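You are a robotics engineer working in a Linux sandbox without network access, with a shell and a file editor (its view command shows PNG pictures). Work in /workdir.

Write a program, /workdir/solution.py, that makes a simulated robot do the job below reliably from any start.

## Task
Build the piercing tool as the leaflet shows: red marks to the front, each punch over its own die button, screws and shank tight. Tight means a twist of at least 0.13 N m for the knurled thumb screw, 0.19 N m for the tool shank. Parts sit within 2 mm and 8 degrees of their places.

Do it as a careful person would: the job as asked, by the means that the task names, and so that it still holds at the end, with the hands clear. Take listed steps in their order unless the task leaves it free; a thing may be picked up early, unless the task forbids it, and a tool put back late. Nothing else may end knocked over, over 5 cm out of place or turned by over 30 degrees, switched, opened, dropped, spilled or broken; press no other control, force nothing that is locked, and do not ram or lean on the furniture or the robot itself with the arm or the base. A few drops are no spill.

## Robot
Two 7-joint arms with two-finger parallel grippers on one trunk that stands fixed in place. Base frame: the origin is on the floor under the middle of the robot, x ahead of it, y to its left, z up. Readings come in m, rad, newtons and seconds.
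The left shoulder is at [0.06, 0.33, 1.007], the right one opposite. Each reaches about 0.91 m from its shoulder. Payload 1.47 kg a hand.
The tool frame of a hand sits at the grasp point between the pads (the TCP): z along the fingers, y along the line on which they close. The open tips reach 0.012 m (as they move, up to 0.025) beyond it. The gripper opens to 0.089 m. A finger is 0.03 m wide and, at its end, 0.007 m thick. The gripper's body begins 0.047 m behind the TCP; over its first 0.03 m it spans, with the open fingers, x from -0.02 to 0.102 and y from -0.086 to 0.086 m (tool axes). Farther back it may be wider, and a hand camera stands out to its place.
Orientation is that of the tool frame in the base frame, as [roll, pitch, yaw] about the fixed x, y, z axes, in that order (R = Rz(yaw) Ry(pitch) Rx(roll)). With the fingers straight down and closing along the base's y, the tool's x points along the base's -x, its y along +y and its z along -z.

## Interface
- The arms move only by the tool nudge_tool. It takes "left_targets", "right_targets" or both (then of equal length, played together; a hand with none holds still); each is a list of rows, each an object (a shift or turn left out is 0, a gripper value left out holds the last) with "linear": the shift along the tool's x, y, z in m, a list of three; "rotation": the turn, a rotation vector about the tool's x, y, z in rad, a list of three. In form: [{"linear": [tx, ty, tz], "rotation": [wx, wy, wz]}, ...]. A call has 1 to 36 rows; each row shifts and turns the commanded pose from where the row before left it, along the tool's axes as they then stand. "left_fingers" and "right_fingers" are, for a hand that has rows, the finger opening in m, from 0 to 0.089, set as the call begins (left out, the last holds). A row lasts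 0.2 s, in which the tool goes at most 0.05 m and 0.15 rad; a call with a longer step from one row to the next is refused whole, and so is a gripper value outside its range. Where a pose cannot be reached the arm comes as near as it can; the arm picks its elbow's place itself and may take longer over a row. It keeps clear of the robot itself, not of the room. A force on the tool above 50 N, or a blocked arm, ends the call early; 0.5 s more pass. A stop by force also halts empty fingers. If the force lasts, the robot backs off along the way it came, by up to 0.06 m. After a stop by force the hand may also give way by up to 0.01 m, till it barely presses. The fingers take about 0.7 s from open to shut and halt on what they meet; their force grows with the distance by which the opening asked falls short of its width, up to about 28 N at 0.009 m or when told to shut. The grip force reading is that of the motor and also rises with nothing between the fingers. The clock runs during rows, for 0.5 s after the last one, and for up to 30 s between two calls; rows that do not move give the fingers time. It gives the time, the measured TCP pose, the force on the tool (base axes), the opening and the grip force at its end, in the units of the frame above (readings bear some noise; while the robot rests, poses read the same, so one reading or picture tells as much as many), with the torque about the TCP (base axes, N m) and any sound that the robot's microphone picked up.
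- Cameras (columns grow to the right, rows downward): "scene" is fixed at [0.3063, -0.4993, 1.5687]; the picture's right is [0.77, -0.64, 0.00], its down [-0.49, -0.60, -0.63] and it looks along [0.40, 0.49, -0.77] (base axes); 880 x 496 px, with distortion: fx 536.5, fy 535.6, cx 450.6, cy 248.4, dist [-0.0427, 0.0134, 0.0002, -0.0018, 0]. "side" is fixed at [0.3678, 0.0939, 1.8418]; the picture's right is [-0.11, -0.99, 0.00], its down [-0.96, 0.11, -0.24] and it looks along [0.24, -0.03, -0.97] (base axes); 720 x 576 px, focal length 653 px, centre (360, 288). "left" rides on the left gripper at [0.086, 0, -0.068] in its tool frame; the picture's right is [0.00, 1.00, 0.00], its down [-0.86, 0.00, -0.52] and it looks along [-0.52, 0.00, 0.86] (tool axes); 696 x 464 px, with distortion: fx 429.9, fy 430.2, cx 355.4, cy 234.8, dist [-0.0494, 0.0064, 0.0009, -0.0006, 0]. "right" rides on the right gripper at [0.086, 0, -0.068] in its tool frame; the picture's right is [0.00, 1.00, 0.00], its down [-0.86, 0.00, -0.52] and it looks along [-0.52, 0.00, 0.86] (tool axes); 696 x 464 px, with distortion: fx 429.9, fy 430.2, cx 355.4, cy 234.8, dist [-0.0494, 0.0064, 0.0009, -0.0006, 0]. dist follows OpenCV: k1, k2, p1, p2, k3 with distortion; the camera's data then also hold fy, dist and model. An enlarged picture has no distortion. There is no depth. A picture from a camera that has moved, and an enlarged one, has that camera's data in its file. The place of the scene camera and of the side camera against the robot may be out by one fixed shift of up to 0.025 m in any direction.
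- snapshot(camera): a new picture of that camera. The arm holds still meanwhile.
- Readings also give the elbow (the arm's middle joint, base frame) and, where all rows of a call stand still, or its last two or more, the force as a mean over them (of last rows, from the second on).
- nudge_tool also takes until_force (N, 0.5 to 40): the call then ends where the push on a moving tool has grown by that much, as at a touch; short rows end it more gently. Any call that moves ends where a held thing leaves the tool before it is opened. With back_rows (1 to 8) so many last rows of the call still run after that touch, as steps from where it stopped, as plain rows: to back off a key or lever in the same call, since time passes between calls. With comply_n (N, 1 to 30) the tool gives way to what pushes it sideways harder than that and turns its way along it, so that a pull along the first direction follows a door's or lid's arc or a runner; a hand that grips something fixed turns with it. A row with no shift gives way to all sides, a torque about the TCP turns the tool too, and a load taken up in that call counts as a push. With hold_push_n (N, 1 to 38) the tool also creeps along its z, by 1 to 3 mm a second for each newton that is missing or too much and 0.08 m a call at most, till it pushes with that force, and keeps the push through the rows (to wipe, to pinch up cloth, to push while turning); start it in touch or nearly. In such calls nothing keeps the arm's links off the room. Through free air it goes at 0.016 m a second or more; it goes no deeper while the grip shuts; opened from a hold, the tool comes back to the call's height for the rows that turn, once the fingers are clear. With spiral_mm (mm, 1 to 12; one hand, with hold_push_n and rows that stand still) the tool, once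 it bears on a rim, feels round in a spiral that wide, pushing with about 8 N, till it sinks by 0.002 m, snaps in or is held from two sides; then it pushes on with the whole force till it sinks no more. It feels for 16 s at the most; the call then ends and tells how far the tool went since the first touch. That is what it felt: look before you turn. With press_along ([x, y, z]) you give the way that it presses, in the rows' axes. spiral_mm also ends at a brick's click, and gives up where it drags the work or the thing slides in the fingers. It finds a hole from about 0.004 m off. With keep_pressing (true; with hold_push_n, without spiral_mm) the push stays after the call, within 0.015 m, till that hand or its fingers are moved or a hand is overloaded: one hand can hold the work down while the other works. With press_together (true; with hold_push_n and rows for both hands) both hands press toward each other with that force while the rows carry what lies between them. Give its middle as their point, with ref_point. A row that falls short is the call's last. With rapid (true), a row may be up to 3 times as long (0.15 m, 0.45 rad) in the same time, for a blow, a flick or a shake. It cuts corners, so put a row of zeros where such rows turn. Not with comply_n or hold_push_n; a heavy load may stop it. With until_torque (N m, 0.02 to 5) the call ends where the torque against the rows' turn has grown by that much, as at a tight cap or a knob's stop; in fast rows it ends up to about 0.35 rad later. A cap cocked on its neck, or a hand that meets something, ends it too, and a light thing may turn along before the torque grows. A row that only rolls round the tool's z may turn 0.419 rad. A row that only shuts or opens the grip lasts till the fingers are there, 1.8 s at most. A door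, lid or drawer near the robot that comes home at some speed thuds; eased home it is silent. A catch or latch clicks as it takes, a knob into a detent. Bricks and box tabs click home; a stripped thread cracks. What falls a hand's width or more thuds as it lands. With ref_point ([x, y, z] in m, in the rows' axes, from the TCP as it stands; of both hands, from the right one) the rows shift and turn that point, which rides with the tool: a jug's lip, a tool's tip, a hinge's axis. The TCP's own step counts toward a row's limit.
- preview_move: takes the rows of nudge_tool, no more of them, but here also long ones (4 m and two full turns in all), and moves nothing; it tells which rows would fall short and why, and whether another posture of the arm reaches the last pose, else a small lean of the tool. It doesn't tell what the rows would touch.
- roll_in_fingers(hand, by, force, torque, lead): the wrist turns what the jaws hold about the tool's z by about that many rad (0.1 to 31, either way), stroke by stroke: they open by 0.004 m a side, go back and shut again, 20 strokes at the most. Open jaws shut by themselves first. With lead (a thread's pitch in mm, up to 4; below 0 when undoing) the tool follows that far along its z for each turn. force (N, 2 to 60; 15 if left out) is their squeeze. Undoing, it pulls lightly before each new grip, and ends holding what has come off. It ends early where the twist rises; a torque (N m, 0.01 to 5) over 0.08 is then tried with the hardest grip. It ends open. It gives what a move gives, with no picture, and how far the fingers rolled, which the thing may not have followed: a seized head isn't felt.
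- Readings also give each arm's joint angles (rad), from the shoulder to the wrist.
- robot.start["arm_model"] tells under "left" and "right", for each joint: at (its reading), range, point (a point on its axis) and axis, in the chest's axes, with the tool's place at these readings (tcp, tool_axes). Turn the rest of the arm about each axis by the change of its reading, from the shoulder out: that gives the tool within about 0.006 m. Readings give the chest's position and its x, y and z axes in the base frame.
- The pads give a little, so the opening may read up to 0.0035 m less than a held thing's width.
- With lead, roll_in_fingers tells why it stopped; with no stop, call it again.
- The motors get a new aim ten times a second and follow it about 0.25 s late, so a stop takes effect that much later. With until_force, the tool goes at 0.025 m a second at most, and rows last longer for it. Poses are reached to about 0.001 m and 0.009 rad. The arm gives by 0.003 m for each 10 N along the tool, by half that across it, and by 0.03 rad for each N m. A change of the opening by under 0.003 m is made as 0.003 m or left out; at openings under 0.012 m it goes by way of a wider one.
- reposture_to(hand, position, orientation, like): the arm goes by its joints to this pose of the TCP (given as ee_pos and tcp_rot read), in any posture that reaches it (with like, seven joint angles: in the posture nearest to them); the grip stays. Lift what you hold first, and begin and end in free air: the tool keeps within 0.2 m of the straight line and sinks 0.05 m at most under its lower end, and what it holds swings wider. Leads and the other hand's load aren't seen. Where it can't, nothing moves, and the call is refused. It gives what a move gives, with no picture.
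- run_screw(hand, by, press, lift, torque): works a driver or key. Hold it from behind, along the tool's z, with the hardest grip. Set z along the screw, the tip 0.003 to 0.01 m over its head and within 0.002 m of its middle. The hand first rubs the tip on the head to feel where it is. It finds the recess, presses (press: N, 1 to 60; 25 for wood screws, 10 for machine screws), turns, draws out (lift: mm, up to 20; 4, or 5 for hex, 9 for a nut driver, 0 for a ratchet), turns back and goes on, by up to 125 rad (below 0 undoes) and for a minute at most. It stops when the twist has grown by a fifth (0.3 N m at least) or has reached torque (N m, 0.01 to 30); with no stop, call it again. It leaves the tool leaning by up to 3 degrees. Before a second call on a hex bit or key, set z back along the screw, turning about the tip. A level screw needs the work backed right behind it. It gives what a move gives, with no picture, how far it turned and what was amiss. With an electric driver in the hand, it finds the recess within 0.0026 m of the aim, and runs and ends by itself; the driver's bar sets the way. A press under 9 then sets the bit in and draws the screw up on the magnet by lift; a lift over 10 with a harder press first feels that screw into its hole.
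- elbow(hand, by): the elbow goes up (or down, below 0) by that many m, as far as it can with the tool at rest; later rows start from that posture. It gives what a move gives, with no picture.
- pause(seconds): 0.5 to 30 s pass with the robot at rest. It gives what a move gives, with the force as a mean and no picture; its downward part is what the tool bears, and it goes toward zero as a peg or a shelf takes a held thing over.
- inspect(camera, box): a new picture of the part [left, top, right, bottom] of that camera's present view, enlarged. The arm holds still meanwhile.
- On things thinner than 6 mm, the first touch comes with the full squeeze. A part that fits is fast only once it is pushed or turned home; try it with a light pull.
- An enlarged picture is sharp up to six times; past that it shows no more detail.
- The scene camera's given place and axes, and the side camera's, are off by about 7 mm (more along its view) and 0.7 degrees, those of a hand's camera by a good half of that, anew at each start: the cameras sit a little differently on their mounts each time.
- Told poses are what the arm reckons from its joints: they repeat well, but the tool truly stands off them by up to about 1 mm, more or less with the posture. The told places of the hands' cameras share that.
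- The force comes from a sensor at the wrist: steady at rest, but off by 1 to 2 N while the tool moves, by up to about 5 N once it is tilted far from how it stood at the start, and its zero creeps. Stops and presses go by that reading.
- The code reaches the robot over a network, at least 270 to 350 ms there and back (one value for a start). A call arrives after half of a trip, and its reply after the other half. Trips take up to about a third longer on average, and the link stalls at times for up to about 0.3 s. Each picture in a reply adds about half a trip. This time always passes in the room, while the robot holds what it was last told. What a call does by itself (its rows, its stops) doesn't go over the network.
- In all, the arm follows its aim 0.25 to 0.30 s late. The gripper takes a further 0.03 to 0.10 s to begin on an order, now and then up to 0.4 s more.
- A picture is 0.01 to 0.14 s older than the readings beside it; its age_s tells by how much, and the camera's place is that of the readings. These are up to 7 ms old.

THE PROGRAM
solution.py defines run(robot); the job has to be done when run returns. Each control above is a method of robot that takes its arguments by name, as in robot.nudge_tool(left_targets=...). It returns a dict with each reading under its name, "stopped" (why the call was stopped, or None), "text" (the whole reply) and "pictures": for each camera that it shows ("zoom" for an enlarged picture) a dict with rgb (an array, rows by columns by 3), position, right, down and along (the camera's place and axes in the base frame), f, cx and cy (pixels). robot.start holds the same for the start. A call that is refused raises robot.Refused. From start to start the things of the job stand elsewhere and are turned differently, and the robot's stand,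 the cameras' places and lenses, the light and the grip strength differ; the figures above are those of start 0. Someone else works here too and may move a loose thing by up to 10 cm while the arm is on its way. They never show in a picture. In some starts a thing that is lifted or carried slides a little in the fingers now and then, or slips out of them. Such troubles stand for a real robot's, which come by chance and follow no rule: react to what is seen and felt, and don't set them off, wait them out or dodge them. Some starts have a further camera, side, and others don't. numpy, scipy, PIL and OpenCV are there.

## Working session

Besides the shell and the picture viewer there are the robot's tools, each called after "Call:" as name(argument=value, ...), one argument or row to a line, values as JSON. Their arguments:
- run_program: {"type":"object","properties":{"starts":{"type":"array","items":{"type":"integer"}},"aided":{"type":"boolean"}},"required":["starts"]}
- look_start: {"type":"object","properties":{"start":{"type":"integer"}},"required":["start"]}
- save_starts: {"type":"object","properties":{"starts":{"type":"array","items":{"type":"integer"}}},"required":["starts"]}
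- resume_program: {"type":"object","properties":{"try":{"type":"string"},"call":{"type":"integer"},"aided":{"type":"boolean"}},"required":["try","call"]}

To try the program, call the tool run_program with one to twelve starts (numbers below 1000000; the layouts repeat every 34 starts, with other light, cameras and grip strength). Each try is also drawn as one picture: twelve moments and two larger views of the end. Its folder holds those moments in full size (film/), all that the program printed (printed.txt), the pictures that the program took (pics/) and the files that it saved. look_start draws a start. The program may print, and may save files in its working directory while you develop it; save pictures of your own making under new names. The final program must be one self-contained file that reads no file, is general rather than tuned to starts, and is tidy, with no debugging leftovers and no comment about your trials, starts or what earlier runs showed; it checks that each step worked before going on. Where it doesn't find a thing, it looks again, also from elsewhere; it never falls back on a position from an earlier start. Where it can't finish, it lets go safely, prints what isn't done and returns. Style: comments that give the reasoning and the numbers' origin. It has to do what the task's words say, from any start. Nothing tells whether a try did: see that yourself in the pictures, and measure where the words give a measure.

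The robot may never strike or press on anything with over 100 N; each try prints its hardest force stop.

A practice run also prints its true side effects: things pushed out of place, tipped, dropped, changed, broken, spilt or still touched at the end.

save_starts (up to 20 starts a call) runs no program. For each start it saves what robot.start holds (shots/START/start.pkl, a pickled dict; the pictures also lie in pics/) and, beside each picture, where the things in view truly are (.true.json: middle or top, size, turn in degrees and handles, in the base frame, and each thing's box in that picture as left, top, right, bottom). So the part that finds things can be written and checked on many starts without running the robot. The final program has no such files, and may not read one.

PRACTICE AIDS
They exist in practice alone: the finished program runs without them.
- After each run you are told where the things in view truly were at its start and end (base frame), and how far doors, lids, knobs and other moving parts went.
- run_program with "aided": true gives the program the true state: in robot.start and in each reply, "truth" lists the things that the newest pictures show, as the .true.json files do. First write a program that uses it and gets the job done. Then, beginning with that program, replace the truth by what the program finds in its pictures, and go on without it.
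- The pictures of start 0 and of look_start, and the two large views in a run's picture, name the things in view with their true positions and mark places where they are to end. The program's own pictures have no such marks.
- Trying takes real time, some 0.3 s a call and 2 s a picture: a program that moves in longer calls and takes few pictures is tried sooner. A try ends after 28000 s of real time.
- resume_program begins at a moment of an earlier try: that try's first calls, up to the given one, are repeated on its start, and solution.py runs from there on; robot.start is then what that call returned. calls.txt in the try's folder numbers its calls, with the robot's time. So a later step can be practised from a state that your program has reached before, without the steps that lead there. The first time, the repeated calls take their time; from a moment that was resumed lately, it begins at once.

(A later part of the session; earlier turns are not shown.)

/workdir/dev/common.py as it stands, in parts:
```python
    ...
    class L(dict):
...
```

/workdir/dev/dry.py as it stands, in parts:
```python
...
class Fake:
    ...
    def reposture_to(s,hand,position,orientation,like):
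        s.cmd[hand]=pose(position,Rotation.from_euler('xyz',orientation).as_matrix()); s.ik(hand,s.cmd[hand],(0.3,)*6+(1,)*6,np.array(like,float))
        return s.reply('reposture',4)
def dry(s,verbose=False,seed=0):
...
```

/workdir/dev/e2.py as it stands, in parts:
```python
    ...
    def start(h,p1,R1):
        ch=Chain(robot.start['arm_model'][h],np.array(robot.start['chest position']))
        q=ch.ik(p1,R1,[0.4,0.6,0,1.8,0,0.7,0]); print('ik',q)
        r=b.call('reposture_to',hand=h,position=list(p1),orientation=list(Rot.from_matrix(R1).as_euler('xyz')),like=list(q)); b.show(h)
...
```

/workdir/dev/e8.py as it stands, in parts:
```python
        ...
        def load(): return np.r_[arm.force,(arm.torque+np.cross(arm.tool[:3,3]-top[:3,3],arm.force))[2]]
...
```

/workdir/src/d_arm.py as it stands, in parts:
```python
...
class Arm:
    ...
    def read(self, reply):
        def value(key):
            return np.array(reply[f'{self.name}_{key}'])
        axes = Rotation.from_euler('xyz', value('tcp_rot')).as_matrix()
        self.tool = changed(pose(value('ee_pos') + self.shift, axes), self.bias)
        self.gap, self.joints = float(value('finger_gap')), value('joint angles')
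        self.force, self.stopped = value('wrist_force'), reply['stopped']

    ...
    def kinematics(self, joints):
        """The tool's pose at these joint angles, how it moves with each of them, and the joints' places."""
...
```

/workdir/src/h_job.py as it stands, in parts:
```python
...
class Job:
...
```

```bash
cd /workdir && cat > dev/addlay.py <<'EOF'
"""addlay.py START BASE_Y [LEAFLET_X LEAFLET_Y YAW]"""
import sys,pickle,numpy as np
a=[float(v) for v in sys.argv[1:]]; L=pickle.load(open('/workdir/dev/layouts.pkl','rb'))
x,y,yaw=a[2:] or (0.93,a[1]-0.03,-90); c,s=np.cos(np.radians(yaw)),np.sin(np.radians(yaw))
b=L[21]['base'].copy(); b[1,3]=a[1]
L[int(a[0])]={'base':b,'leaflet':np.array([[c,-s,0,x],[s,c,0,y],[0,0,1,0.744],[0,0,0,1]])}
pickle.dump(L,open('/workdir/dev/layouts.pkl','wb'))
EOF
python3 dev/addlay.py 22 0.13 0.9245 0.0585 -86.5; python3 dev/addlay.py 23 0.03; python3 dev/addlay.py 24 -0.02; export OMP_NUM_THREADS=1
(timeout 500 python3 dev/dry.py 24 23 v > /tmp/a.txt 2>&1 & timeout 500 python3 dev/dry.py 22 v > /tmp/b.txt 2>&1; wait); cat /tmp/a.txt /tmp/b.txt | grep -E "done|FAILED|button|PUSH|route|TROUB" | sed 's/{.*}//' | cut -c1-170; sed -n '160,227p' runs/066_start24/calls.txt | tr '\n' ';' | cut -c1-2000; ls runs/066_start24/pics | grep png | tail -4
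```

```text
24 done t 988  ymax [-0.12 -0.11] [] cpu 15
    round die button  4.4 r az130 l45 at [-5  6 17] w17 d8.3 spare 331 137 tw -54 -22 to [711  23 767] y0
    square die button  3.9 r az90 l35 at [ 0  9 15] w17 d8.3 spare 334 112 tw 12 39 to [711   0 767] y0
    oblong die button  2.1 r az70 l35 at [ 3  8 15] w17 d8.3 spare 329 105 tw 35 59 to [711 -40 767] y0
    triangular die button  4.6 r az80 l50 at [ 1  7 17] w17 d8.3 spare 360 161 tw 18 60 to [711 -63 767] y0
23 done t 978  ymax [-0.12 -0.16] [] cpu 14
    round die button  4.3 r az130 l45 at [-5  6 17] w17 d8.3 spare 280 114 tw 7 -16 to [711  73 767] y0
    square die button  3.9 l az90 l35 at [ 0  9 15] w17 d8.3 spare 110 137 tw -29 -34 to [711  50 767] y0
    oblong die button  1.8 l az50 l30 at [ 6  7 14] w17 d8.3 spare 80 112 tw 23 19 to [711  10 767] y0
    triangular die button  4.3 l az50 l45 at [ 5  6 17] w17 d8.3 spare 99 141 tw 25 24 to [711 -13 767] y0
22 done t 1185  ymax [-0.15 -0.15] [] cpu 43
    die plate PUSH 40.5 l az91 l45 at [77 -5 14] w0 d0.0 spare 39 43 tw 5 11 to [913 481 739] y-12
    die plate PUSH 32.7 l az132 l45 at [69 -7 14] w0 d0.0 spare 35 45 tw -44 -37 to [920 513 739] y-45
    die plate PUSH 24.4 l az135 l53 at [36 50 21] w0 d0.0 spare 15 47 tw 20 26 to [906 524 739] y-70
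    round die button  4.3 r az130 l45 at [-5  6 17] w17 d8.3 spare 267 58 tw -6 -4 to [711 173 767] y0
    square die button  4.0 l az90 l35 at [ 0  9 15] w17 d8.3 spare 140 176 tw -40 -24 to [711 150 767] y0
    oblong die button  1.5 l az50 l15 at [ 4  4 10] w17 d8.2 spare 61 95 tw 10 24 to [711 110 767] y0
    triangular die button  4.3 l az50 l45 at [ 5  6 17] w17 d8.3 spare 127 177 tw 11 37 to [711  87 767] y0
    no route [ 2.18 -0.9  -2.    2.17  0.1   0.09 -1.31] [706.6  98.7 931.8] yaw 70.00 tilt 130.00
160 373.2 s nudge_tool;161 374.6 s elbow;162 377.9 s nudge_tool;163 378.4 s inspect;164 380.8 s nudge_tool;165 384.0 s nudge_tool;166 385.4 s nudge_tool;167 386.6 s elbow;168 390.0 s nudge_tool;169 390.4 s inspect;170 392.1 s elbow;171 397.1 s nudge_tool;172 397.5 s inspect;173 399.3 s nudge_tool;174 401.5 s nudge_tool;175 401.9 s inspect;176 404.0 s nudge_tool;177 405.3 s nudge_tool;178 407.5 s nudge_tool;179 408.8 s elbow;180 413.1 s nudge_tool;181 415.0 s nudge_tool;182 416.9 s nudge_tool;183 418.8 s nudge_tool;184 423.2 s nudge_tool;185 423.6 s inspect;186 427.2 s nudge_tool;187 432.1 s nudge_tool;188 433.8 s nudge_tool;189 436.8 s nudge_tool;190 438.1 s elbow;191 440.0 s nudge_tool;192 440.4 s inspect;193 442.2 s nudge_tool;194 444.5 s nudge_tool;195 444.9 s inspect;196 447.1 s nudge_tool;197 448.4 s nudge_tool;198 450.6 s nudge_tool;199 455.9 s nudge_tool;200 457.7 s nudge_tool;201 459.3 s elbow;202 461.1 s nudge_tool;203 462.9 s nudge_tool;204 464.4 s elbow;205 465.8 s nudge_tool;206 467.4 s nudge_tool;207 470.2 s elbow;208 471.5 s nudge_tool;209 473.4 s nudge_tool;210 474.8 s elbow;211 476.5 s nudge_tool;212 478.3 s nudge_tool;213 479.9 s elbow;214 481.2 s nudge_tool;215 484.5 s elbow;216 485.8 s nudge_tool;217 487.7 s elbow;218 490.3 s nudge_tool;
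208_zoom.png
221_zoom.png
228_zoom.png
231_zoom.png
```

```bash
cd /workdir && export OMP_NUM_THREADS=1; cat /tmp/dryA.txt /tmp/dryB.txt | grep -E "PUSH|done" | sed 's/{.*}//' | grep -B1 PUSH | cut -c1-150; grep -h "PUSH" runs/0[3-6]*/log.txt | wc -l
```

```text
0 done t 1069  ymax [-0.13 -0.15] [] cpu 21
    die plate PUSH 17.1 l az55 l20 at [-76 -15   9] w0 d0.0 spare 50 63 tw 25 19 to [831 100 739] y37
2 done t 1041  ymax [-0.12 -0.13] [] cpu 20
    stripper plate PUSH 14.9 l az104 l35 at [-21  51  16] w0 d0.0 spare 92 134 tw -34 -36 to [743 365 757] y31
--
8 done t 1143  ymax [-0.24 -0.2 ] [] cpu 23
    stripper plate PUSH 34.6 l az-90 l53 at [ 77 -25  15] w0 d0.0 spare 21 34 tw 27 6 to [862 309 739] y146
    stripper plate PUSH 17.5 l az-56 l45 at [82 -4 14] w0 d0.0 spare 30 38 tw 6 0 to [848 278 739] y132
10 done t 1096  ymax [-0.19 -0.14] [] cpu 22
    punch holder PUSH 16.3 l az-85 l63 at [-35  27  15] w0 d0.0 spare 77 32 tw 7 7 to [897 429 739] y-173
12 done t 988  ymax [-0.12 -0.14] [] cpu 18
    stripper plate PUSH 14.4 l az102 l32 at [ 3 63  1] w0 d0.0 spare 73 117 tw -8 -9 to [745 280 751] y-20
--
1 done t 1011  ymax [-0.15 -0.16] [] cpu 17
    die plate PUSH 15.0 l az-15 l20 at [ 84 -12   2] w0 d0.0 spare 52 94 tw 20 21 to [682 203 739] y78
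--
5 done t 984  ymax [-0.11 -0.14] [] cpu 15
    punch holder PUSH 21.0 l az98 l70 at [ 35 -26  18] w0 d0.0 spare 75 31 tw 6 6 to [924 412 739] y5
--
9 done t 1070  ymax [-0.13 -0.16] [] cpu 22
    stripper plate PUSH 17.5 l az95 l35 at [ 6 51 15] w0 d0.0 spare 53 157 tw -7 -7 to [718 285 757] y-5
11 done t 1075  ymax [-0.17 -0.15] [] cpu 24
    stripper plate PUSH 20.6 l az75 l43 at [75 -7 18] w0 d0.0 spare 62 149 tw -38 -33 to [764 479 739] y-7
--
15 done t 1022  ymax [-0.15 -0.16] [] cpu 17
    die plate PUSH 16.0 l az-66 l35 at [ 82 -31   5] w0 d0.0 spare 57 49 tw -7 -16 to [779 169 739] y113
--
19 done t 1096  ymax [-0.11 -0.12] [] cpu 27
    stripper plate PUSH 24.6 r az-73 l45 at [-75 -31  14] w0 d0.0 spare 28 8 tw -26 -18 to [811  22 739] y-141
22
```

```bash
cd /workdir && sed -n '218,230p' runs/066_start24/calls.txt; cat > solution.py <<'EOF'
import numpy as np
from scipy.spatial.transform import Rotation
def run(robot):
    s=robot.start
    for k in s:
        if k.startswith(('right_','left_j','left_ee')): print(k,s[k])
    print(s['text'][-400:])
EOF
```

```text
218 490.3 s nudge_tool
```

Call:
resume_program(
  try="066_start24",
  call=198,
  aided=true,
)

```text
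start 24: the program ran to its end; ended at 450 s after 0 calls; force stops 0; side effects: none; picture: runs/069_start24/film.png
truly, at the start (base frame, m): packing plate middle [0.554, 0.273, 0.761], turned -76.0 degrees; die plate middle [0.633, 0.374, 0.758], turned -107.0 degrees; stripper plate middle [0.753, 0.247, 0.758], turned 106.0 degrees; punch holder middle [0.84, 0.409, 0.765], turned -76.0 degrees; backing plate middle [0.587, 0.023, 0.762], turned -84.0 degrees; round die button middle [0.582, -0.244, 0.77], turned -93.0 degrees; round punch middle [0.641, -0.247, 0.772], turned -93.0 degrees; square die button middle [0.58, -0.294, 0.77], turned -93.0 degrees; square punch middle [0.638, -0.297, 0.772], turned -93.0 degrees; oblong die button middle [0.577, -0.344, 0.77], turned -93.0 degrees; oblong punch middle [0.636, -0.347, 0.772], turned -93.0 degrees; triangular die button middle [0.574, -0.394, 0.77], turned -93.0 degrees; triangular punch middle [0.633, -0.397, 0.772], turned -93.0 degrees; dowel pin middle [0.696, -0.25, 0.769], turned -93.0 degrees; die spring middle [0.756, -0.253, 0.792], turned -93.0 degrees; dowel pin middle [0.693, -0.3, 0.769], turned -93.0 degrees
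truly, at the end (base frame, m): packing plate middle [0.711, -0.02, 0.765], turned -90.0 degrees; die plate middle [0.712, -0.02, 0.774], turned -90.0 degrees; stripper plate middle [0.753, 0.247, 0.758], turned 106.0 degrees; punch holder middle [0.84, 0.409, 0.765], turned -76.0 degrees; backing plate middle [0.587, 0.023, 0.762], turned -84.0 degrees; round die button middle [0.712, 0.024, 0.774], turned -88.0 degrees; round punch middle [0.641, -0.247, 0.772], turned -93.0 degrees; square die button middle [0.569, -0.117, 0.746], turned -53.0 degrees; square punch middle [0.638, -0.297, 0.772], turned -93.0 degrees; oblong die button middle [0.577, -0.344, 0.77], turned -93.0 degrees; oblong punch middle [0.636, -0.347, 0.772], turned -93.0 degrees; triangular die button middle [0.574, -0.394, 0.77], turned -93.0 degrees; triangular punch middle [0.633, -0.397, 0.772], turned -93.0 degrees; dowel pin middle [0.692, 0.011, 0.774], turned -77.0 degrees; die spring middle [0.756, -0.253, 0.792], turned -93.0 degrees; dowel pin middle [0.73, -0.069, 0.774], turned -92.0 degrees
left_ee_pos [0.4208, 0.3304, 1.0388]
left_joint angles [0.262, -0.635, -0.211, 2.464, -0.168, 1.044, 0.138]
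right_ee_pos [0.5565, -0.1224, 0.8032]
right_tcp_rot [3.136, -0.625, 0.518]
right_wrist_force [1.4, -1.6, 0.4]
right_ft_torque [0.18, 0.21, 0.2]
right_finger_gap 0.0
right_finger_force 22.9
right_joint angles [0.353, 0.401, 0.157, 2.082, 2.3, -0.058, -2.353]
right_elbow [0.209, -0.266, 1.2559]
0.518]
right_wrist_force: [1.4, -1.6, 0.4]
right_ft_torque: [0.18, 0.21, 0.2]
right_finger_gap: 0.0
right_finger_force: 22.9
right_joint angles: [0.353, 0.401, 0.157, 2.082, 2.3, -0.058, -2.353]
right_elbow: [0.209, -0.266, 1.2559]
right joints allow a turn about the tool's z of: [6.283, -1.222]
chest position: [0.0002, 0.0001, 1.007]
chest axes: [[1.0, 0.0, 0.0], [0.0, 1.0, 0.0], [0.0, 0.0, 1.0]]
```

```bash
cd /workdir && cat > solution.py <<'EOF'
import numpy as np
from scipy.spatial.transform import Rotation
def run(robot):
    s=robot.start
    for k in s:
        if k.startswith(('right_','left_j','left_ee')): print(k,s[k])
    L=np.radians(15); ax=np.array([[np.cos(L),0,np.sin(L)],[0,-1,0],[np.sin(L),0,-np.cos(L)]])
    try:
        r=robot.reposture_to(hand='right',position=[0.42,-0.33,1.04],orientation=Rotation.from_matrix(ax).as_euler('xyz').tolist(),like=[-0.15,-0.6,0,2.4,0,1,0]); print(r['right_joint angles'])
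    except robot.Refused as e: print('REFUSED',e)
EOF
```

```text
(no output)
```

Call:
resume_program(
  try="066_start24",
  call=199,
  aided=true,
)

```text
start 24: the program ran to its end; ended at 460 s after 1 calls; force stops 0; side effects: none; picture: runs/070_start24/film.png
truly, at the start (base frame, m): packing plate middle [0.554, 0.273, 0.761], turned -76.0 degrees; die plate middle [0.633, 0.374, 0.758], turned -107.0 degrees; stripper plate middle [0.753, 0.247, 0.758], turned 106.0 degrees; punch holder middle [0.84, 0.409, 0.765], turned -76.0 degrees; backing plate middle [0.587, 0.023, 0.762], turned -84.0 degrees; round die button middle [0.582, -0.244, 0.77], turned -93.0 degrees; round punch middle [0.641, -0.247, 0.772], turned -93.0 degrees; square die button middle [0.58, -0.294, 0.77], turned -93.0 degrees; square punch middle [0.638, -0.297, 0.772], turned -93.0 degrees; oblong die button middle [0.577, -0.344, 0.77], turned -93.0 degrees; oblong punch middle [0.636, -0.347, 0.772], turned -93.0 degrees; triangular die button middle [0.574, -0.394, 0.77], turned -93.0 degrees; triangular punch middle [0.633, -0.397, 0.772], turned -93.0 degrees; dowel pin middle [0.696, -0.25, 0.769], turned -93.0 degrees; die spring middle [0.756, -0.253, 0.792], turned -93.0 degrees; dowel pin middle [0.693, -0.3, 0.769], turned -93.0 degrees
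truly, at the end (base frame, m): packing plate middle [0.711, -0.02, 0.765], turned -90.0 degrees; die plate middle [0.712, -0.02, 0.774], turned -90.0 degrees; stripper plate middle [0.753, 0.247, 0.758], turned 106.0 degrees; punch holder middle [0.84, 0.409, 0.765], turned -76.0 degrees; backing plate middle [0.587, 0.023, 0.762], turned -84.0 degrees; round die button middle [0.712, 0.024, 0.774], turned -88.0 degrees; round punch middle [0.641, -0.247, 0.772], turned -93.0 degrees; square die button middle [0.569, -0.117, 0.746], turned -53.0 degrees; square punch middle [0.638, -0.297, 0.772], turned -93.0 degrees; oblong die button middle [0.577, -0.344, 0.77], turned -93.0 degrees; oblong punch middle [0.636, -0.347, 0.772], turned -93.0 degrees; triangular die button middle [0.574, -0.394, 0.77], turned -93.0 degrees; triangular punch middle [0.633, -0.397, 0.772], turned -93.0 degrees; dowel pin middle [0.692, 0.011, 0.774], turned -77.0 degrees; die spring middle [0.756, -0.253, 0.792], turned -93.0 degrees; dowel pin middle [0.73, -0.069, 0.774], turned -92.0 degrees
left_ee_pos [0.4208, 0.3304, 1.0388]
left_joint angles [0.262, -0.635, -0.211, 2.464, -0.168, 1.044, 0.138]
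right_ee_pos [0.5498, -0.2204, 1.0235]
right_tcp_rot [3.136, -0.625, 0.518]
right_wrist_force [1.5, -1.6, 0.5]
right_ft_torque [0.16, 0.24, 0.19]
right_finger_gap 0.0
right_finger_force 22.9
right_joint angles [-1.087, 0.637, 1.744, 1.859, 2.29, -0.846, -2.772]
right_elbow [0.184, -0.454, 1.2479]
[-0.113, -0.625, 0.093, 2.464, 0.073, 1.04, -0.059]
```

```bash
cd /workdir && for f in $(grep -l "no route" runs/*/log.txt | tail -12); do d=$(dirname $f); grep "no route" $f | head -3 | while read n rest; do echo "$d $n $rest" | cut -c1-150; grep -E "^($((n+1))|$((n+2))|$((n+3))) " $d/trace.txt | cut -c1-140 | sed 's/^/      /'; done; done | tail -50; for d in runs/06[1-6]_*; do echo $d $(grep -c . $d/calls.txt) $(grep -c reposture $d/calls.txt); done; cat runs/066_start24/pics/231_zoom.json | cut -c1-600
```

```text
      188 419.2 nudge l 13 {} [ 448.4  345.3 1031.6] [-1.31  0.84  2.01  1.99  2.18 -1.38 -2.32] F [ 0.2 -0.2  0.2] T [ 0.03  0.04 -0.01] gap 0.08
      189 424.9 repos l 0 {} [ 419.7  380.6 1039.7] [-0.16 -0.61  0.    2.46  0.05  1.03 -0.18] F [ 0.4 -0.3 -0.1] T [0.03 0.06 0.  ] gap 0.0888 t
      190 428.9 nudge l 15 {'left_fingers': 0.089} [682.7 139.6 853.1] [ 0.25  0.58 -0.16  1.79  1.43  0.84 -2.1 ] F [-0.2  0.4  0.3] T [ 0.    0.
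runs/028_start1 193 no route [ 1.    1.09 -0.43  1.06  2.48 -0.83 -1.47] [685.3  82.5 885.7] yaw -21.58 tilt 155.00
      194 439.8 nudge l 15 {} [ 419.3  381.  1039.5] [ 1.02 -0.23 -1.    1.93  2.92 -1.08 -3.06] F [ 0.3 -0.4 -0.2] T [0.04 0.04 0.  ] gap 0.0888 
      195 444.3 repos l 0 {} [ 419.7  380.7 1040. ] [-0.17 -0.61  0.    2.45  0.05  1.04 -0.19] F [ 0.8 -0.3 -0.1] T [0.04 0.11 0.  ] gap 0.0888 s
      196 448.2 nudge l 15 {'left_fingers': 0.089} [685.1  82.4 886.1] [ 0.16  0.52  0.24  1.76 -0.24  0.44  0.17] F [0.3 0.  0. ] T [ 0.    0.07 
runs/028_start3 98 no route [ 0.9  -0.36 -1.34  2.59  1.06  0.58 -2.15] [489.8 264.1 886.2] yaw 45.44 tilt 128.00
      99 234.2 nudge l 10 {} [ 419.9  379.6 1040.4] [-0.29 -0.61  0.11  2.45  0.13  1.04 -0.25] F [-0.1  0.  -0.1] T [-0.01 -0.03  0.01] gap 0.088
      100 235.4 repos l 0 {} [ 420.1  379.4 1040.3] [-0.17 -0.61  0.01  2.45  0.06  1.04 -0.19] F [-0.3  0.   0. ] T [ 0.01 -0.06  0.02] gap 0.088
      101 238.7 nudge l 11 {'left_fingers': 0.089} [489.9 264.5 885.7] [-1.04 -0.87  1.55  2.65 -0.06  0.29  1.44] F [-0.3 -0.5 -0.1] T [ 0.05 -0.
runs/028_start3 256 no route [-0.06  1.11  1.43  0.95  1.75 -1.26 -2.59] [679.2 142.1 854.4] yaw -66.46 tilt 128.00
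      257 554.1 nudge l 13 {} [ 447.5  345.8 1033. ] [-1.36  0.76  1.99  1.98  2.25 -1.32 -2.38] F [-0.3 -0.3  0. ] T [ 0.04 -0.06  0.04] gap 0.08
      258 556.8 repos l 0 {} [ 479.8  347.5 1033.5] [-1.44  0.73  2.05  2.08  2.1  -1.16 -2.23] F [-0.4 -0.4  0. ] T [ 0.04 -0.07  0.05] gap 0.088
      259 558.3 nudge l 1 {'left_fingers': 0.089} [ 479.8  347.2 1033.5] [-1.44  0.73  2.05  2.08  2.1  -1.16 -2.23] F [-0.4 -0.4  0.1] T [ 0.03 -
runs/028_start3 268 no route [-0.04  1.07  1.34  0.94  1.83 -1.22 -2.61] [679.2 141.9 854.4] yaw -66.47 tilt 128.00
      269 581.6 nudge l 13 {} [ 438.   356.9 1035.8] [-1.44  0.72  2.01  1.98  2.31 -1.3  -2.43] F [-0.4 -0.2 -0.4] T [ 0.03 -0.09  0.04] gap 0.08
      270 586.5 repos l 0 {} [ 420.   380.  1040.3] [-0.16 -0.61  0.    2.45  0.05  1.04 -0.18] F [-0.4 -0.3  0.1] T [ 0.04 -0.08  0.03] gap 0.088
      271 590.5 nudge l 15 {'left_fingers': 0.089} [678.8 142.1 853.8] [ 0.26  0.56 -0.17  1.81  1.44  0.84 -2.11] F [-0.3 -0.5  0.3] T [ 0.04 -0.
runs/036_start0 874 no route [-0.35 -0.29 -0.12  2.97 -0.76 -0.1   0.57] [378.5 412.5 852.1] yaw 15.11 tilt 125.00
      875 1819.5 nudge l 12 {} [ 550.8  220.4 1020.3] [ 0.2  -0.21  0.09  2.29 -0.44  0.64  0.86] F [-0.3  0.1  1.1] T [0.01 0.03 0.01] gap 0.0889
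      876 1821.5 repos l 0 {} [ 419.8  330.  1040.8] [-0.06 -0.62  0.05  2.46  0.04  1.04 -0.03] F [-0.6 -0.4  1.4] T [ 0.1  -0.04  0.05] gap 0.08
      877 1825.5 nudge l 14 {'left_fingers': 0.089} [679.9  61.2 968.7] [ 0.16  0.38  0.28  1.77 -0.21  0.47  0.15] F [-0.1  0.3  1. ] T [0.03 0.0
runs/036_start0 959 no route [-0.23 -0.3   0.1   3.    0.41 -0.11 -0.28] [378.4 412.4 852.1] yaw 15.11 tilt 125.00
      960 2010.1 nudge l 12 {} [ 550.4  220.3 1019.2] [-0.8  -0.43  1.03  2.3   0.18  0.6   0.41] F [-0.2 -0.7  1. ] T [0.12 0.04 0.09] gap 0.0889
      961 2012.2 repos l 0 {} [ 420.1  330.  1039.6] [-0.07 -0.63  0.05  2.47  0.04  1.03 -0.03] F [-0.6 -0.2  0.6] T [ 0.08 -0.08  0.04] gap 0.08
      962 2016.1 nudge l 14 {'left_fingers': 0.089} [679.7  61.6 968.9] [ 0.15  0.38  0.29  1.77 -0.21  0.47  0.15] F [ 0.2 -0.3  1. ] T [0.11 0.0
runs/036_start0 1023 no route [ 0.02  0.22  0.4   3.1   0.07 -1.13 -0.1 ] [ 420. -330. 1040.] yaw 0.00 tilt 165.00
      1024 2154.0 nudge r 14 {} [ 550.4 -220.5 1020.3] [ 0.9  -0.36 -0.74  2.67 -0.14 -0.19 -0.18] F [-0.4  0.9 -0.8] T [-0.03 -0.14 -0.1 ] gap 0.
      1025 2156.4 repos r 0 {} [ 419.4 -330.6 1039.9] [-0.06 -0.63  0.04  2.47  0.04  1.03 -0.03] F [-0.1  0.9 -0.8] T [-0.12 -0.05 -0.02] gap 0.0
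      1026 2157.4 nudge r 1 {} [ 419.8 -330.4 1039.9] [-0.06 -0.62  0.04  2.47  0.04  1.04 -0.03] F [-0.1  1.1 -0.6] T [-0.15 -0.06 -0.03] gap 0.0
runs/050_start44 223 no route [ 2.23 -0.73 -1.92  2.52  0.47 -0.39 -1.25] [703.7 116.6 888.6] yaw 39.90 tilt 135.01
      224 513.0 nudge r 13 {} [ 550.6 -220.7 1020.2] [ 1.01 -0.41 -0.83  2.47  0.38  0.3  -0.92] F [ 0.1 -1.  -0.3] T [0.1  0.01 0.07] gap 0.018 
      225 515.4 repos r 0 {} [ 420.3 -330.2 1039.6] [-0.11 -0.62  0.09  2.46  0.07  1.04 -0.05] F [ 0.2 -0.6 -0.3] T [0.08 0.04 0.02] gap 0.018 
      226 520.1 nudge r 19 {} [703.8 116.5 888.4] [ 0.33  0.83  0.31  1.46 -0.52  0.12  0.24] F [ 0.2 -0.7 -0.2] T [0.08 0.03 0.07] gap 0.018 
runs/050_start45 853 no route [ 2.59 -0.78 -2.5   1.58 -0.48  0.72 -0.2 ] [704.7  26.4 923.1] yaw 29.96 tilt 165.17
      854 1875.6 nudge r 15 {} [ 548.9 -220.3 1020.1] [ 2.3   0.2  -2.17  2.07  0.28  0.95 -0.42] F [-0.1  0.3 -1.9] T [-0.03 -0.02  0.01] gap 0.0
      856 1877.2 nudge r 1 {'right_fingers': 0.0} [ 549.1 -220.3 1020.2] [ 2.3   0.2  -2.17  2.07  0.28  0.95 -0.42] F [-0.4  0.1 -1.7] T [-0.01 -
runs/056_start43 936 no route [ 0.78  0.12 -0.23  1.94 -0.41  0.65  0.82] [ 420.  330. 1040.] yaw 0.00 tilt 165.00
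      937 2096.4 nudge l 8 {} [ 549.9  219.6 1020.4] [ 0.68 -0.27 -0.41  2.34 -0.45  0.56  0.58] F [-0.3 -2.4  2. ] T [0.31 0.12 0.24] gap 0.0888 
      938 2098.3 repos l 0 {} [ 420.2  330.2 1040.5] [-0.06 -0.62  0.05  2.47  0.04  1.03 -0.04] F [ 0.  -0.9  1.4] T [0.16 0.07 0.08] gap 0.0888 
      939 2099.5 nudge l 1 {} [ 420.5  330.  1040.3] [-0.06 -0.62  0.05  2.46  0.04  1.04 -0.03] F [ 0.  -1.1  1.5] T [0.17 0.07 0.08] gap 0.0888 
runs/060_start77 317 no route [ 0.98  0.28 -0.68  2.29 -0.04  0.35  0.63] [ 420.  330. 1040.] yaw 0.00 tilt 165.00
      318 705.2 nudge l 10 {} [ 550.3  217.8 1020.1] [ 1.03 -0.17 -0.71  2.12 -0.37  0.89  0.78] F [-0.4  0.2 -0.2] T [-0.05 -0.07  0.01] gap 0.06
      319 707.6 repos l 0 {} [ 420.   328.9 1039.7] [-0.06 -0.62  0.05  2.47  0.04  1.03 -0.03] F [ 0.2  0.1 -0.7] T [-0.02  0.    0.02] gap 0.064
      320 708.7 nudge l 1 {} [ 420.3  328.8 1039.8] [-0.06 -0.62  0.05  2.46  0.04  1.04 -0.03] F [ 0.2  0.1 -0.8] T [-0.01 -0.02  0.02] gap 0.064
runs/060_start77 929 no route [ 0.87  0.11 -0.33  1.93 -0.39  0.67  0.8 ] [ 420.  330. 1040.] yaw 0.00 tilt 165.00
      930 1975.2 nudge l 8 {} [ 550.6  219.2 1019.5] [ 0.79 -0.28 -0.51  2.33 -0.51  0.57  0.62] F [ 0.   1.8 -0.4] T [-0.24 -0.05 -0.09] gap 0.08
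      931 1977.2 repos l 0 {} [ 420.6  329.2 1040. ] [-0.06 -0.63  0.04  2.47  0.04  1.03 -0.03] F [ 0.1  1.2 -0.4] T [-0.18  0.   -0.01] gap 0.08
      932 1978.2 nudge l 1 {} [ 420.4  329.2 1039.9] [-0.05 -0.62  0.04  2.47  0.04  1.03 -0.03] F [ 0.2  1.3 -0.3] T [-0.19  0.02 -0.01] gap 0.08
runs/061_start17 1024 2
runs/061_start18 887 3
runs/062_start17 831 2
runs/063_start19 993 5
runs/063_start20 121 3
runs/063_start21 853 4
runs/065_start54 970 3
runs/066_start22 292 2
runs/066_start23 911 2
runs/066_start24 218 2
{"position": [0.583, -0.1084, 0.8978], "right": [0.5044, -0.8634, -0.0043], "down": [-0.8614, -0.5028, -0.0718], "along": [0.0598, 0.04, -0.9974], "f": 1442.2, "cx": 408.6, "cy": -178.7, "age_s": 0.035}
```

```bash
cd /workdir && python3 - <<'EOF'
import cv2,numpy as np,glob
fs=sorted(glob.glob('runs/066_start24/pics/*.png'))[-7:]; print(fs)
ims=[cv2.resize(cv2.imread(f),(450,300)) for f in fs]+[cv2.resize(cv2.imread(f),(450,300)) for f in sorted(glob.glob('runs/066_start24/film/*'))[-5:]]
print(sorted(glob.glob('runs/066_start24/film/*')))
cv2.imwrite('v/s24.png',np.vstack([np.hstack(ims[k:k+4]) for k in (0,4,8)]))
EOF
```

```text
['runs/066_start24/pics/194_zoom.png', 'runs/066_start24/pics/201_zoom.png', 'runs/066_start24/pics/204_zoom.png', 'runs/066_start24/pics/208_zoom.png', 'runs/066_start24/pics/221_zoom.png', 'runs/066_start24/pics/228_zoom.png', 'runs/066_start24/pics/231_zoom.png']
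['runs/066_start24/film/00_0s.png', 'runs/066_start24/film/01_21s.png', 'runs/066_start24/film/02_55s.png', 'runs/066_start24/film/03_74s.png', 'runs/066_start24/film/04_127s.png', 'runs/066_start24/film/05_162s.png', 'runs/066_start24/film/06_197s.png', 'runs/066_start24/film/07_245s.png', 'runs/066_start24/film/08_292s.png', 'runs/066_start24/film/09_342s.png', 'runs/066_start24/film/10_423s.png', 'runs/066_start24/film/11_491s.png']
```

View /workdir/v/s24.png

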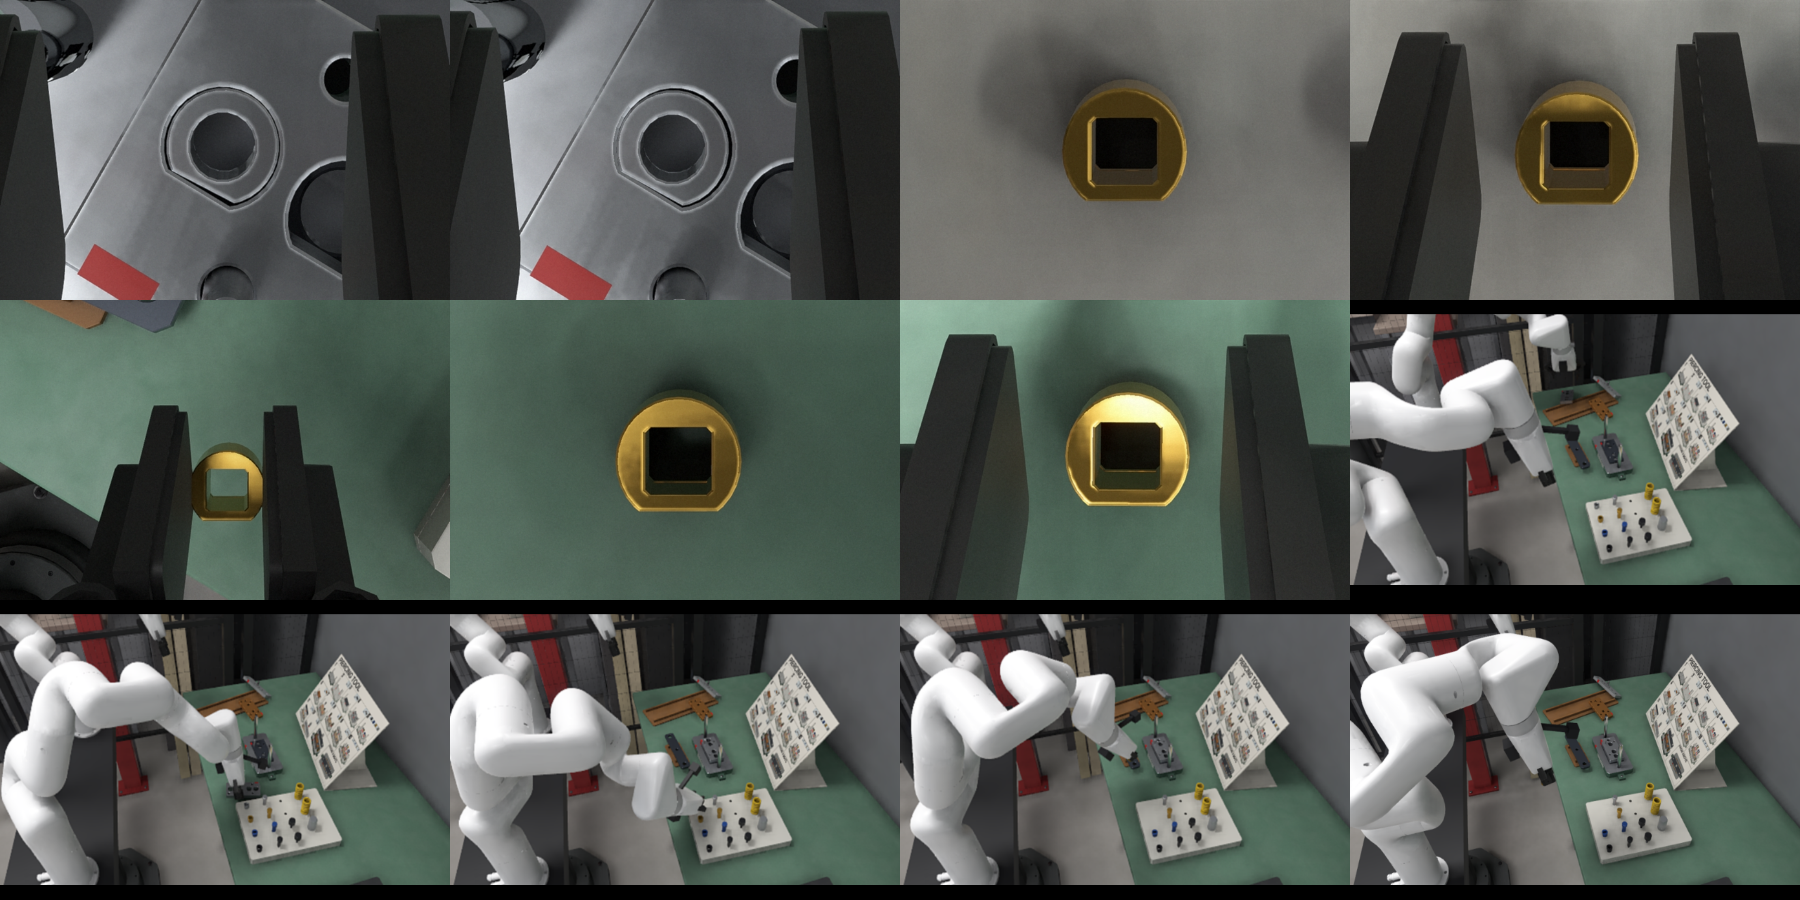

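Call:
resume_program(
  try="066_start24",
  call=180,
  aided=true,
)

```text
start 24: the program ran to its end; ended at 414 s after 1 calls; force stops 0; side effects: die button square is still touched; picture: runs/071_start24/film.png
truly, at the start (base frame, m): packing plate middle [0.554, 0.273, 0.761], turned -76.0 degrees; die plate middle [0.633, 0.374, 0.758], turned -107.0 degrees; stripper plate middle [0.753, 0.247, 0.758], turned 106.0 degrees; punch holder middle [0.84, 0.409, 0.765], turned -76.0 degrees; backing plate middle [0.587, 0.023, 0.762], turned -84.0 degrees; round die button middle [0.582, -0.244, 0.77], turned -93.0 degrees; round punch middle [0.641, -0.247, 0.772], turned -93.0 degrees; square die button middle [0.58, -0.294, 0.77], turned -93.0 degrees; square punch middle [0.638, -0.297, 0.772], turned -93.0 degrees; oblong die button middle [0.577, -0.344, 0.77], turned -93.0 degrees; oblong punch middle [0.636, -0.347, 0.772], turned -93.0 degrees; triangular die button middle [0.574, -0.394, 0.77], turned -93.0 degrees; triangular punch middle [0.633, -0.397, 0.772], turned -93.0 degrees; dowel pin middle [0.696, -0.25, 0.769], turned -93.0 degrees; die spring middle [0.756, -0.253, 0.792], turned -93.0 degrees; dowel pin middle [0.693, -0.3, 0.769], turned -93.0 degrees
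truly, at the end (base frame, m): packing plate middle [0.711, -0.02, 0.765], turned -90.0 degrees; die plate middle [0.712, -0.02, 0.774], turned -90.0 degrees; stripper plate middle [0.753, 0.247, 0.758], turned 106.0 degrees; punch holder middle [0.84, 0.409, 0.765], turned -76.0 degrees; backing plate middle [0.587, 0.023, 0.762], turned -84.0 degrees; round die button middle [0.712, 0.024, 0.774], turned -88.0 degrees; round punch middle [0.641, -0.247, 0.772], turned -93.0 degrees; square die button middle [0.556, -0.221, 0.992], turned -93.0 degrees; square punch middle [0.638, -0.297, 0.772], turned -93.0 degrees; oblong die button middle [0.577, -0.344, 0.77], turned -93.0 degrees; oblong punch middle [0.636, -0.347, 0.772], turned -93.0 degrees; triangular die button middle [0.574, -0.394, 0.77], turned -93.0 degrees; triangular punch middle [0.633, -0.397, 0.772], turned -93.0 degrees; dowel pin middle [0.692, 0.011, 0.774], turned -77.0 degrees; die spring middle [0.756, -0.253, 0.792], turned -93.0 degrees; dowel pin middle [0.73, -0.069, 0.774], turned -92.0 degrees
left_ee_pos [0.4208, 0.3304, 1.0388]
left_joint angles [0.262, -0.635, -0.211, 2.464, -0.168, 1.044, 0.138]
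right_ee_pos [0.549, -0.2205, 1.0201]
right_tcp_rot [3.142, -0.607, -0.051]
right_wrist_force [1.7, -1.3, -0.5]
right_ft_torque [0.14, 0.18, 0.12]
right_finger_gap 0.018
right_finger_force 28.1
right_joint angles [-0.356, 0.136, 0.824, 1.813, 2.587, -0.754, -2.339]
right_elbow [0.144, -0.32, 1.2919]
REFUSED it found no way there; nothing moved
```

```bash
cd /workdir && cat > dev/m94.py <<'EOF'
import sys; sys.argv=['x']
exec(open('/workdir/dev/dry.py').read().split("if __name__")[0])
r=Fake(pickle.load(open(f'/workdir/shots/24/start.pkl','rb'))); job=Job(r); a=job.right
plain=np.array([-0.11,-0.625,0.09,2.464,0.07,1.04,-0.06])
for name,q in (('refused',[-0.356,0.136,0.824,1.813,2.587,-0.754,-2.339]),('ok',[-1.087,0.637,1.744,1.859,2.29,-0.846,-2.772]),('refused',[2.3,0.2,-2.17,2.07,0.28,0.95,-0.42]),('ok',[1.01,-0.41,-0.83,2.47,0.38,0.3,-0.92])):
    print(name)
    for s in np.linspace(0,1,7):
        t,_,p=a.kinematics(np.array(q)+s*(plain-q)); print('  ',fs(t),p[3])
print(a.ranges)
EOF
OMP_NUM_THREADS=1 python3 dev/m94.py
```

```text
refused
   [ 549.1 -219.8 1020.5] yaw -2.88 tilt 145.20 [ 0.144 -0.32   1.293]
   [ 619.5 -260.4 1092.5] yaw -4.25 tilt 123.22 [ 0.111 -0.311  1.3  ]
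   [ 645.4 -254.1 1161.8] yaw 0.06 tilt 111.32 [ 0.077 -0.305  1.303]
   [ 630.2 -227.3 1186. ] yaw 8.20 tilt 112.44 [ 0.041 -0.302  1.303]
   [ 583.1 -218.3 1157.3] yaw 12.82 tilt 124.97 [ 0.004 -0.302  1.298]
   [ 511.4 -252.  1097.5] yaw 10.43 tilt 144.39 [-0.032 -0.305  1.289]
   [ 420.  -329.1 1039.7] yaw 0.15 tilt 165.02 [-0.068 -0.311  1.275]
ok
   [ 550.  -219.7 1023.9] yaw 29.85 tilt 144.17 [ 0.184 -0.454  1.248]
   [ 625.3 -225.  1009.3] yaw 30.82 tilt 132.13 [ 0.178 -0.399  1.272]
   [ 659.3 -207.5 1029.4] yaw 38.79 tilt 123.80 [ 0.153 -0.351  1.289]
   [ 646.3 -187.1 1046.7] yaw 40.76 tilt 125.97 [ 0.111 -0.314  1.3  ]
   [ 595.  -196.8 1050.1] yaw 33.14 tilt 136.82 [ 0.057 -0.294  1.302]
   [ 516.9 -248.4 1047. ] yaw 19.35 tilt 151.32 [-0.005 -0.292  1.295]
   [ 420.  -329.1 1039.7] yaw 0.15 tilt 165.02 [-0.068 -0.311  1.275]
refused
   [ 550.1 -223.5 1023.1] yaw 24.40 tilt 165.27 [ 0.073 -0.279  1.3  ]
   [ 526.6 -245.5  946.9] yaw 18.69 tilt 171.08 [ 0.107 -0.307  1.3  ]
   [ 499.6 -253.9  921.8] yaw 14.78 tilt 165.74 [ 0.111 -0.348  1.3  ]
   [ 479.5 -260.6  939.6] yaw 11.58 tilt 161.12 [ 0.084 -0.382  1.299]
   [ 462.5 -275.7  980.2] yaw 8.17 tilt 160.43 [ 0.033 -0.394  1.296]
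   [ 442.6 -299.2 1019.9] yaw 4.37 tilt 163.20 [-0.024 -0.371  1.289]
   [ 420.  -329.1 1039.7] yaw 0.15 tilt 165.02 [-0.068 -0.311  1.275]
ok
   [ 551.9 -221.9 1019.5] yaw 40.67 tilt 135.08 [ 0.048 -0.422  1.29 ]
   [ 534.4 -232.1 1033.6] yaw 33.69 tilt 137.52 [ 0.024 -0.418  1.289]
   [ 515.  -245.4 1043.8] yaw 27.54 tilt 141.10 [-0.001 -0.408  1.288]
   [ 493.8 -261.7 1049.3] yaw 21.69 tilt 145.89 [-0.024 -0.392  1.286]
   [ 471.1 -281.1 1049.9] yaw 15.52 tilt 151.80 [-0.043 -0.37   1.283]
   [ 446.7 -303.7 1046.2] yaw 8.49 tilt 158.50 [-0.058 -0.342  1.28 ]
   [ 420.  -329.1 1039.7] yaw 0.15 tilt 165.02 [-0.068 -0.311  1.275]
[[-3.054 -2.025 -3.054 -0.052 -3.054 -1.658 -3.054]
 [ 3.054  2.059  3.054  3.159  3.054  3.107  3.054]]
```

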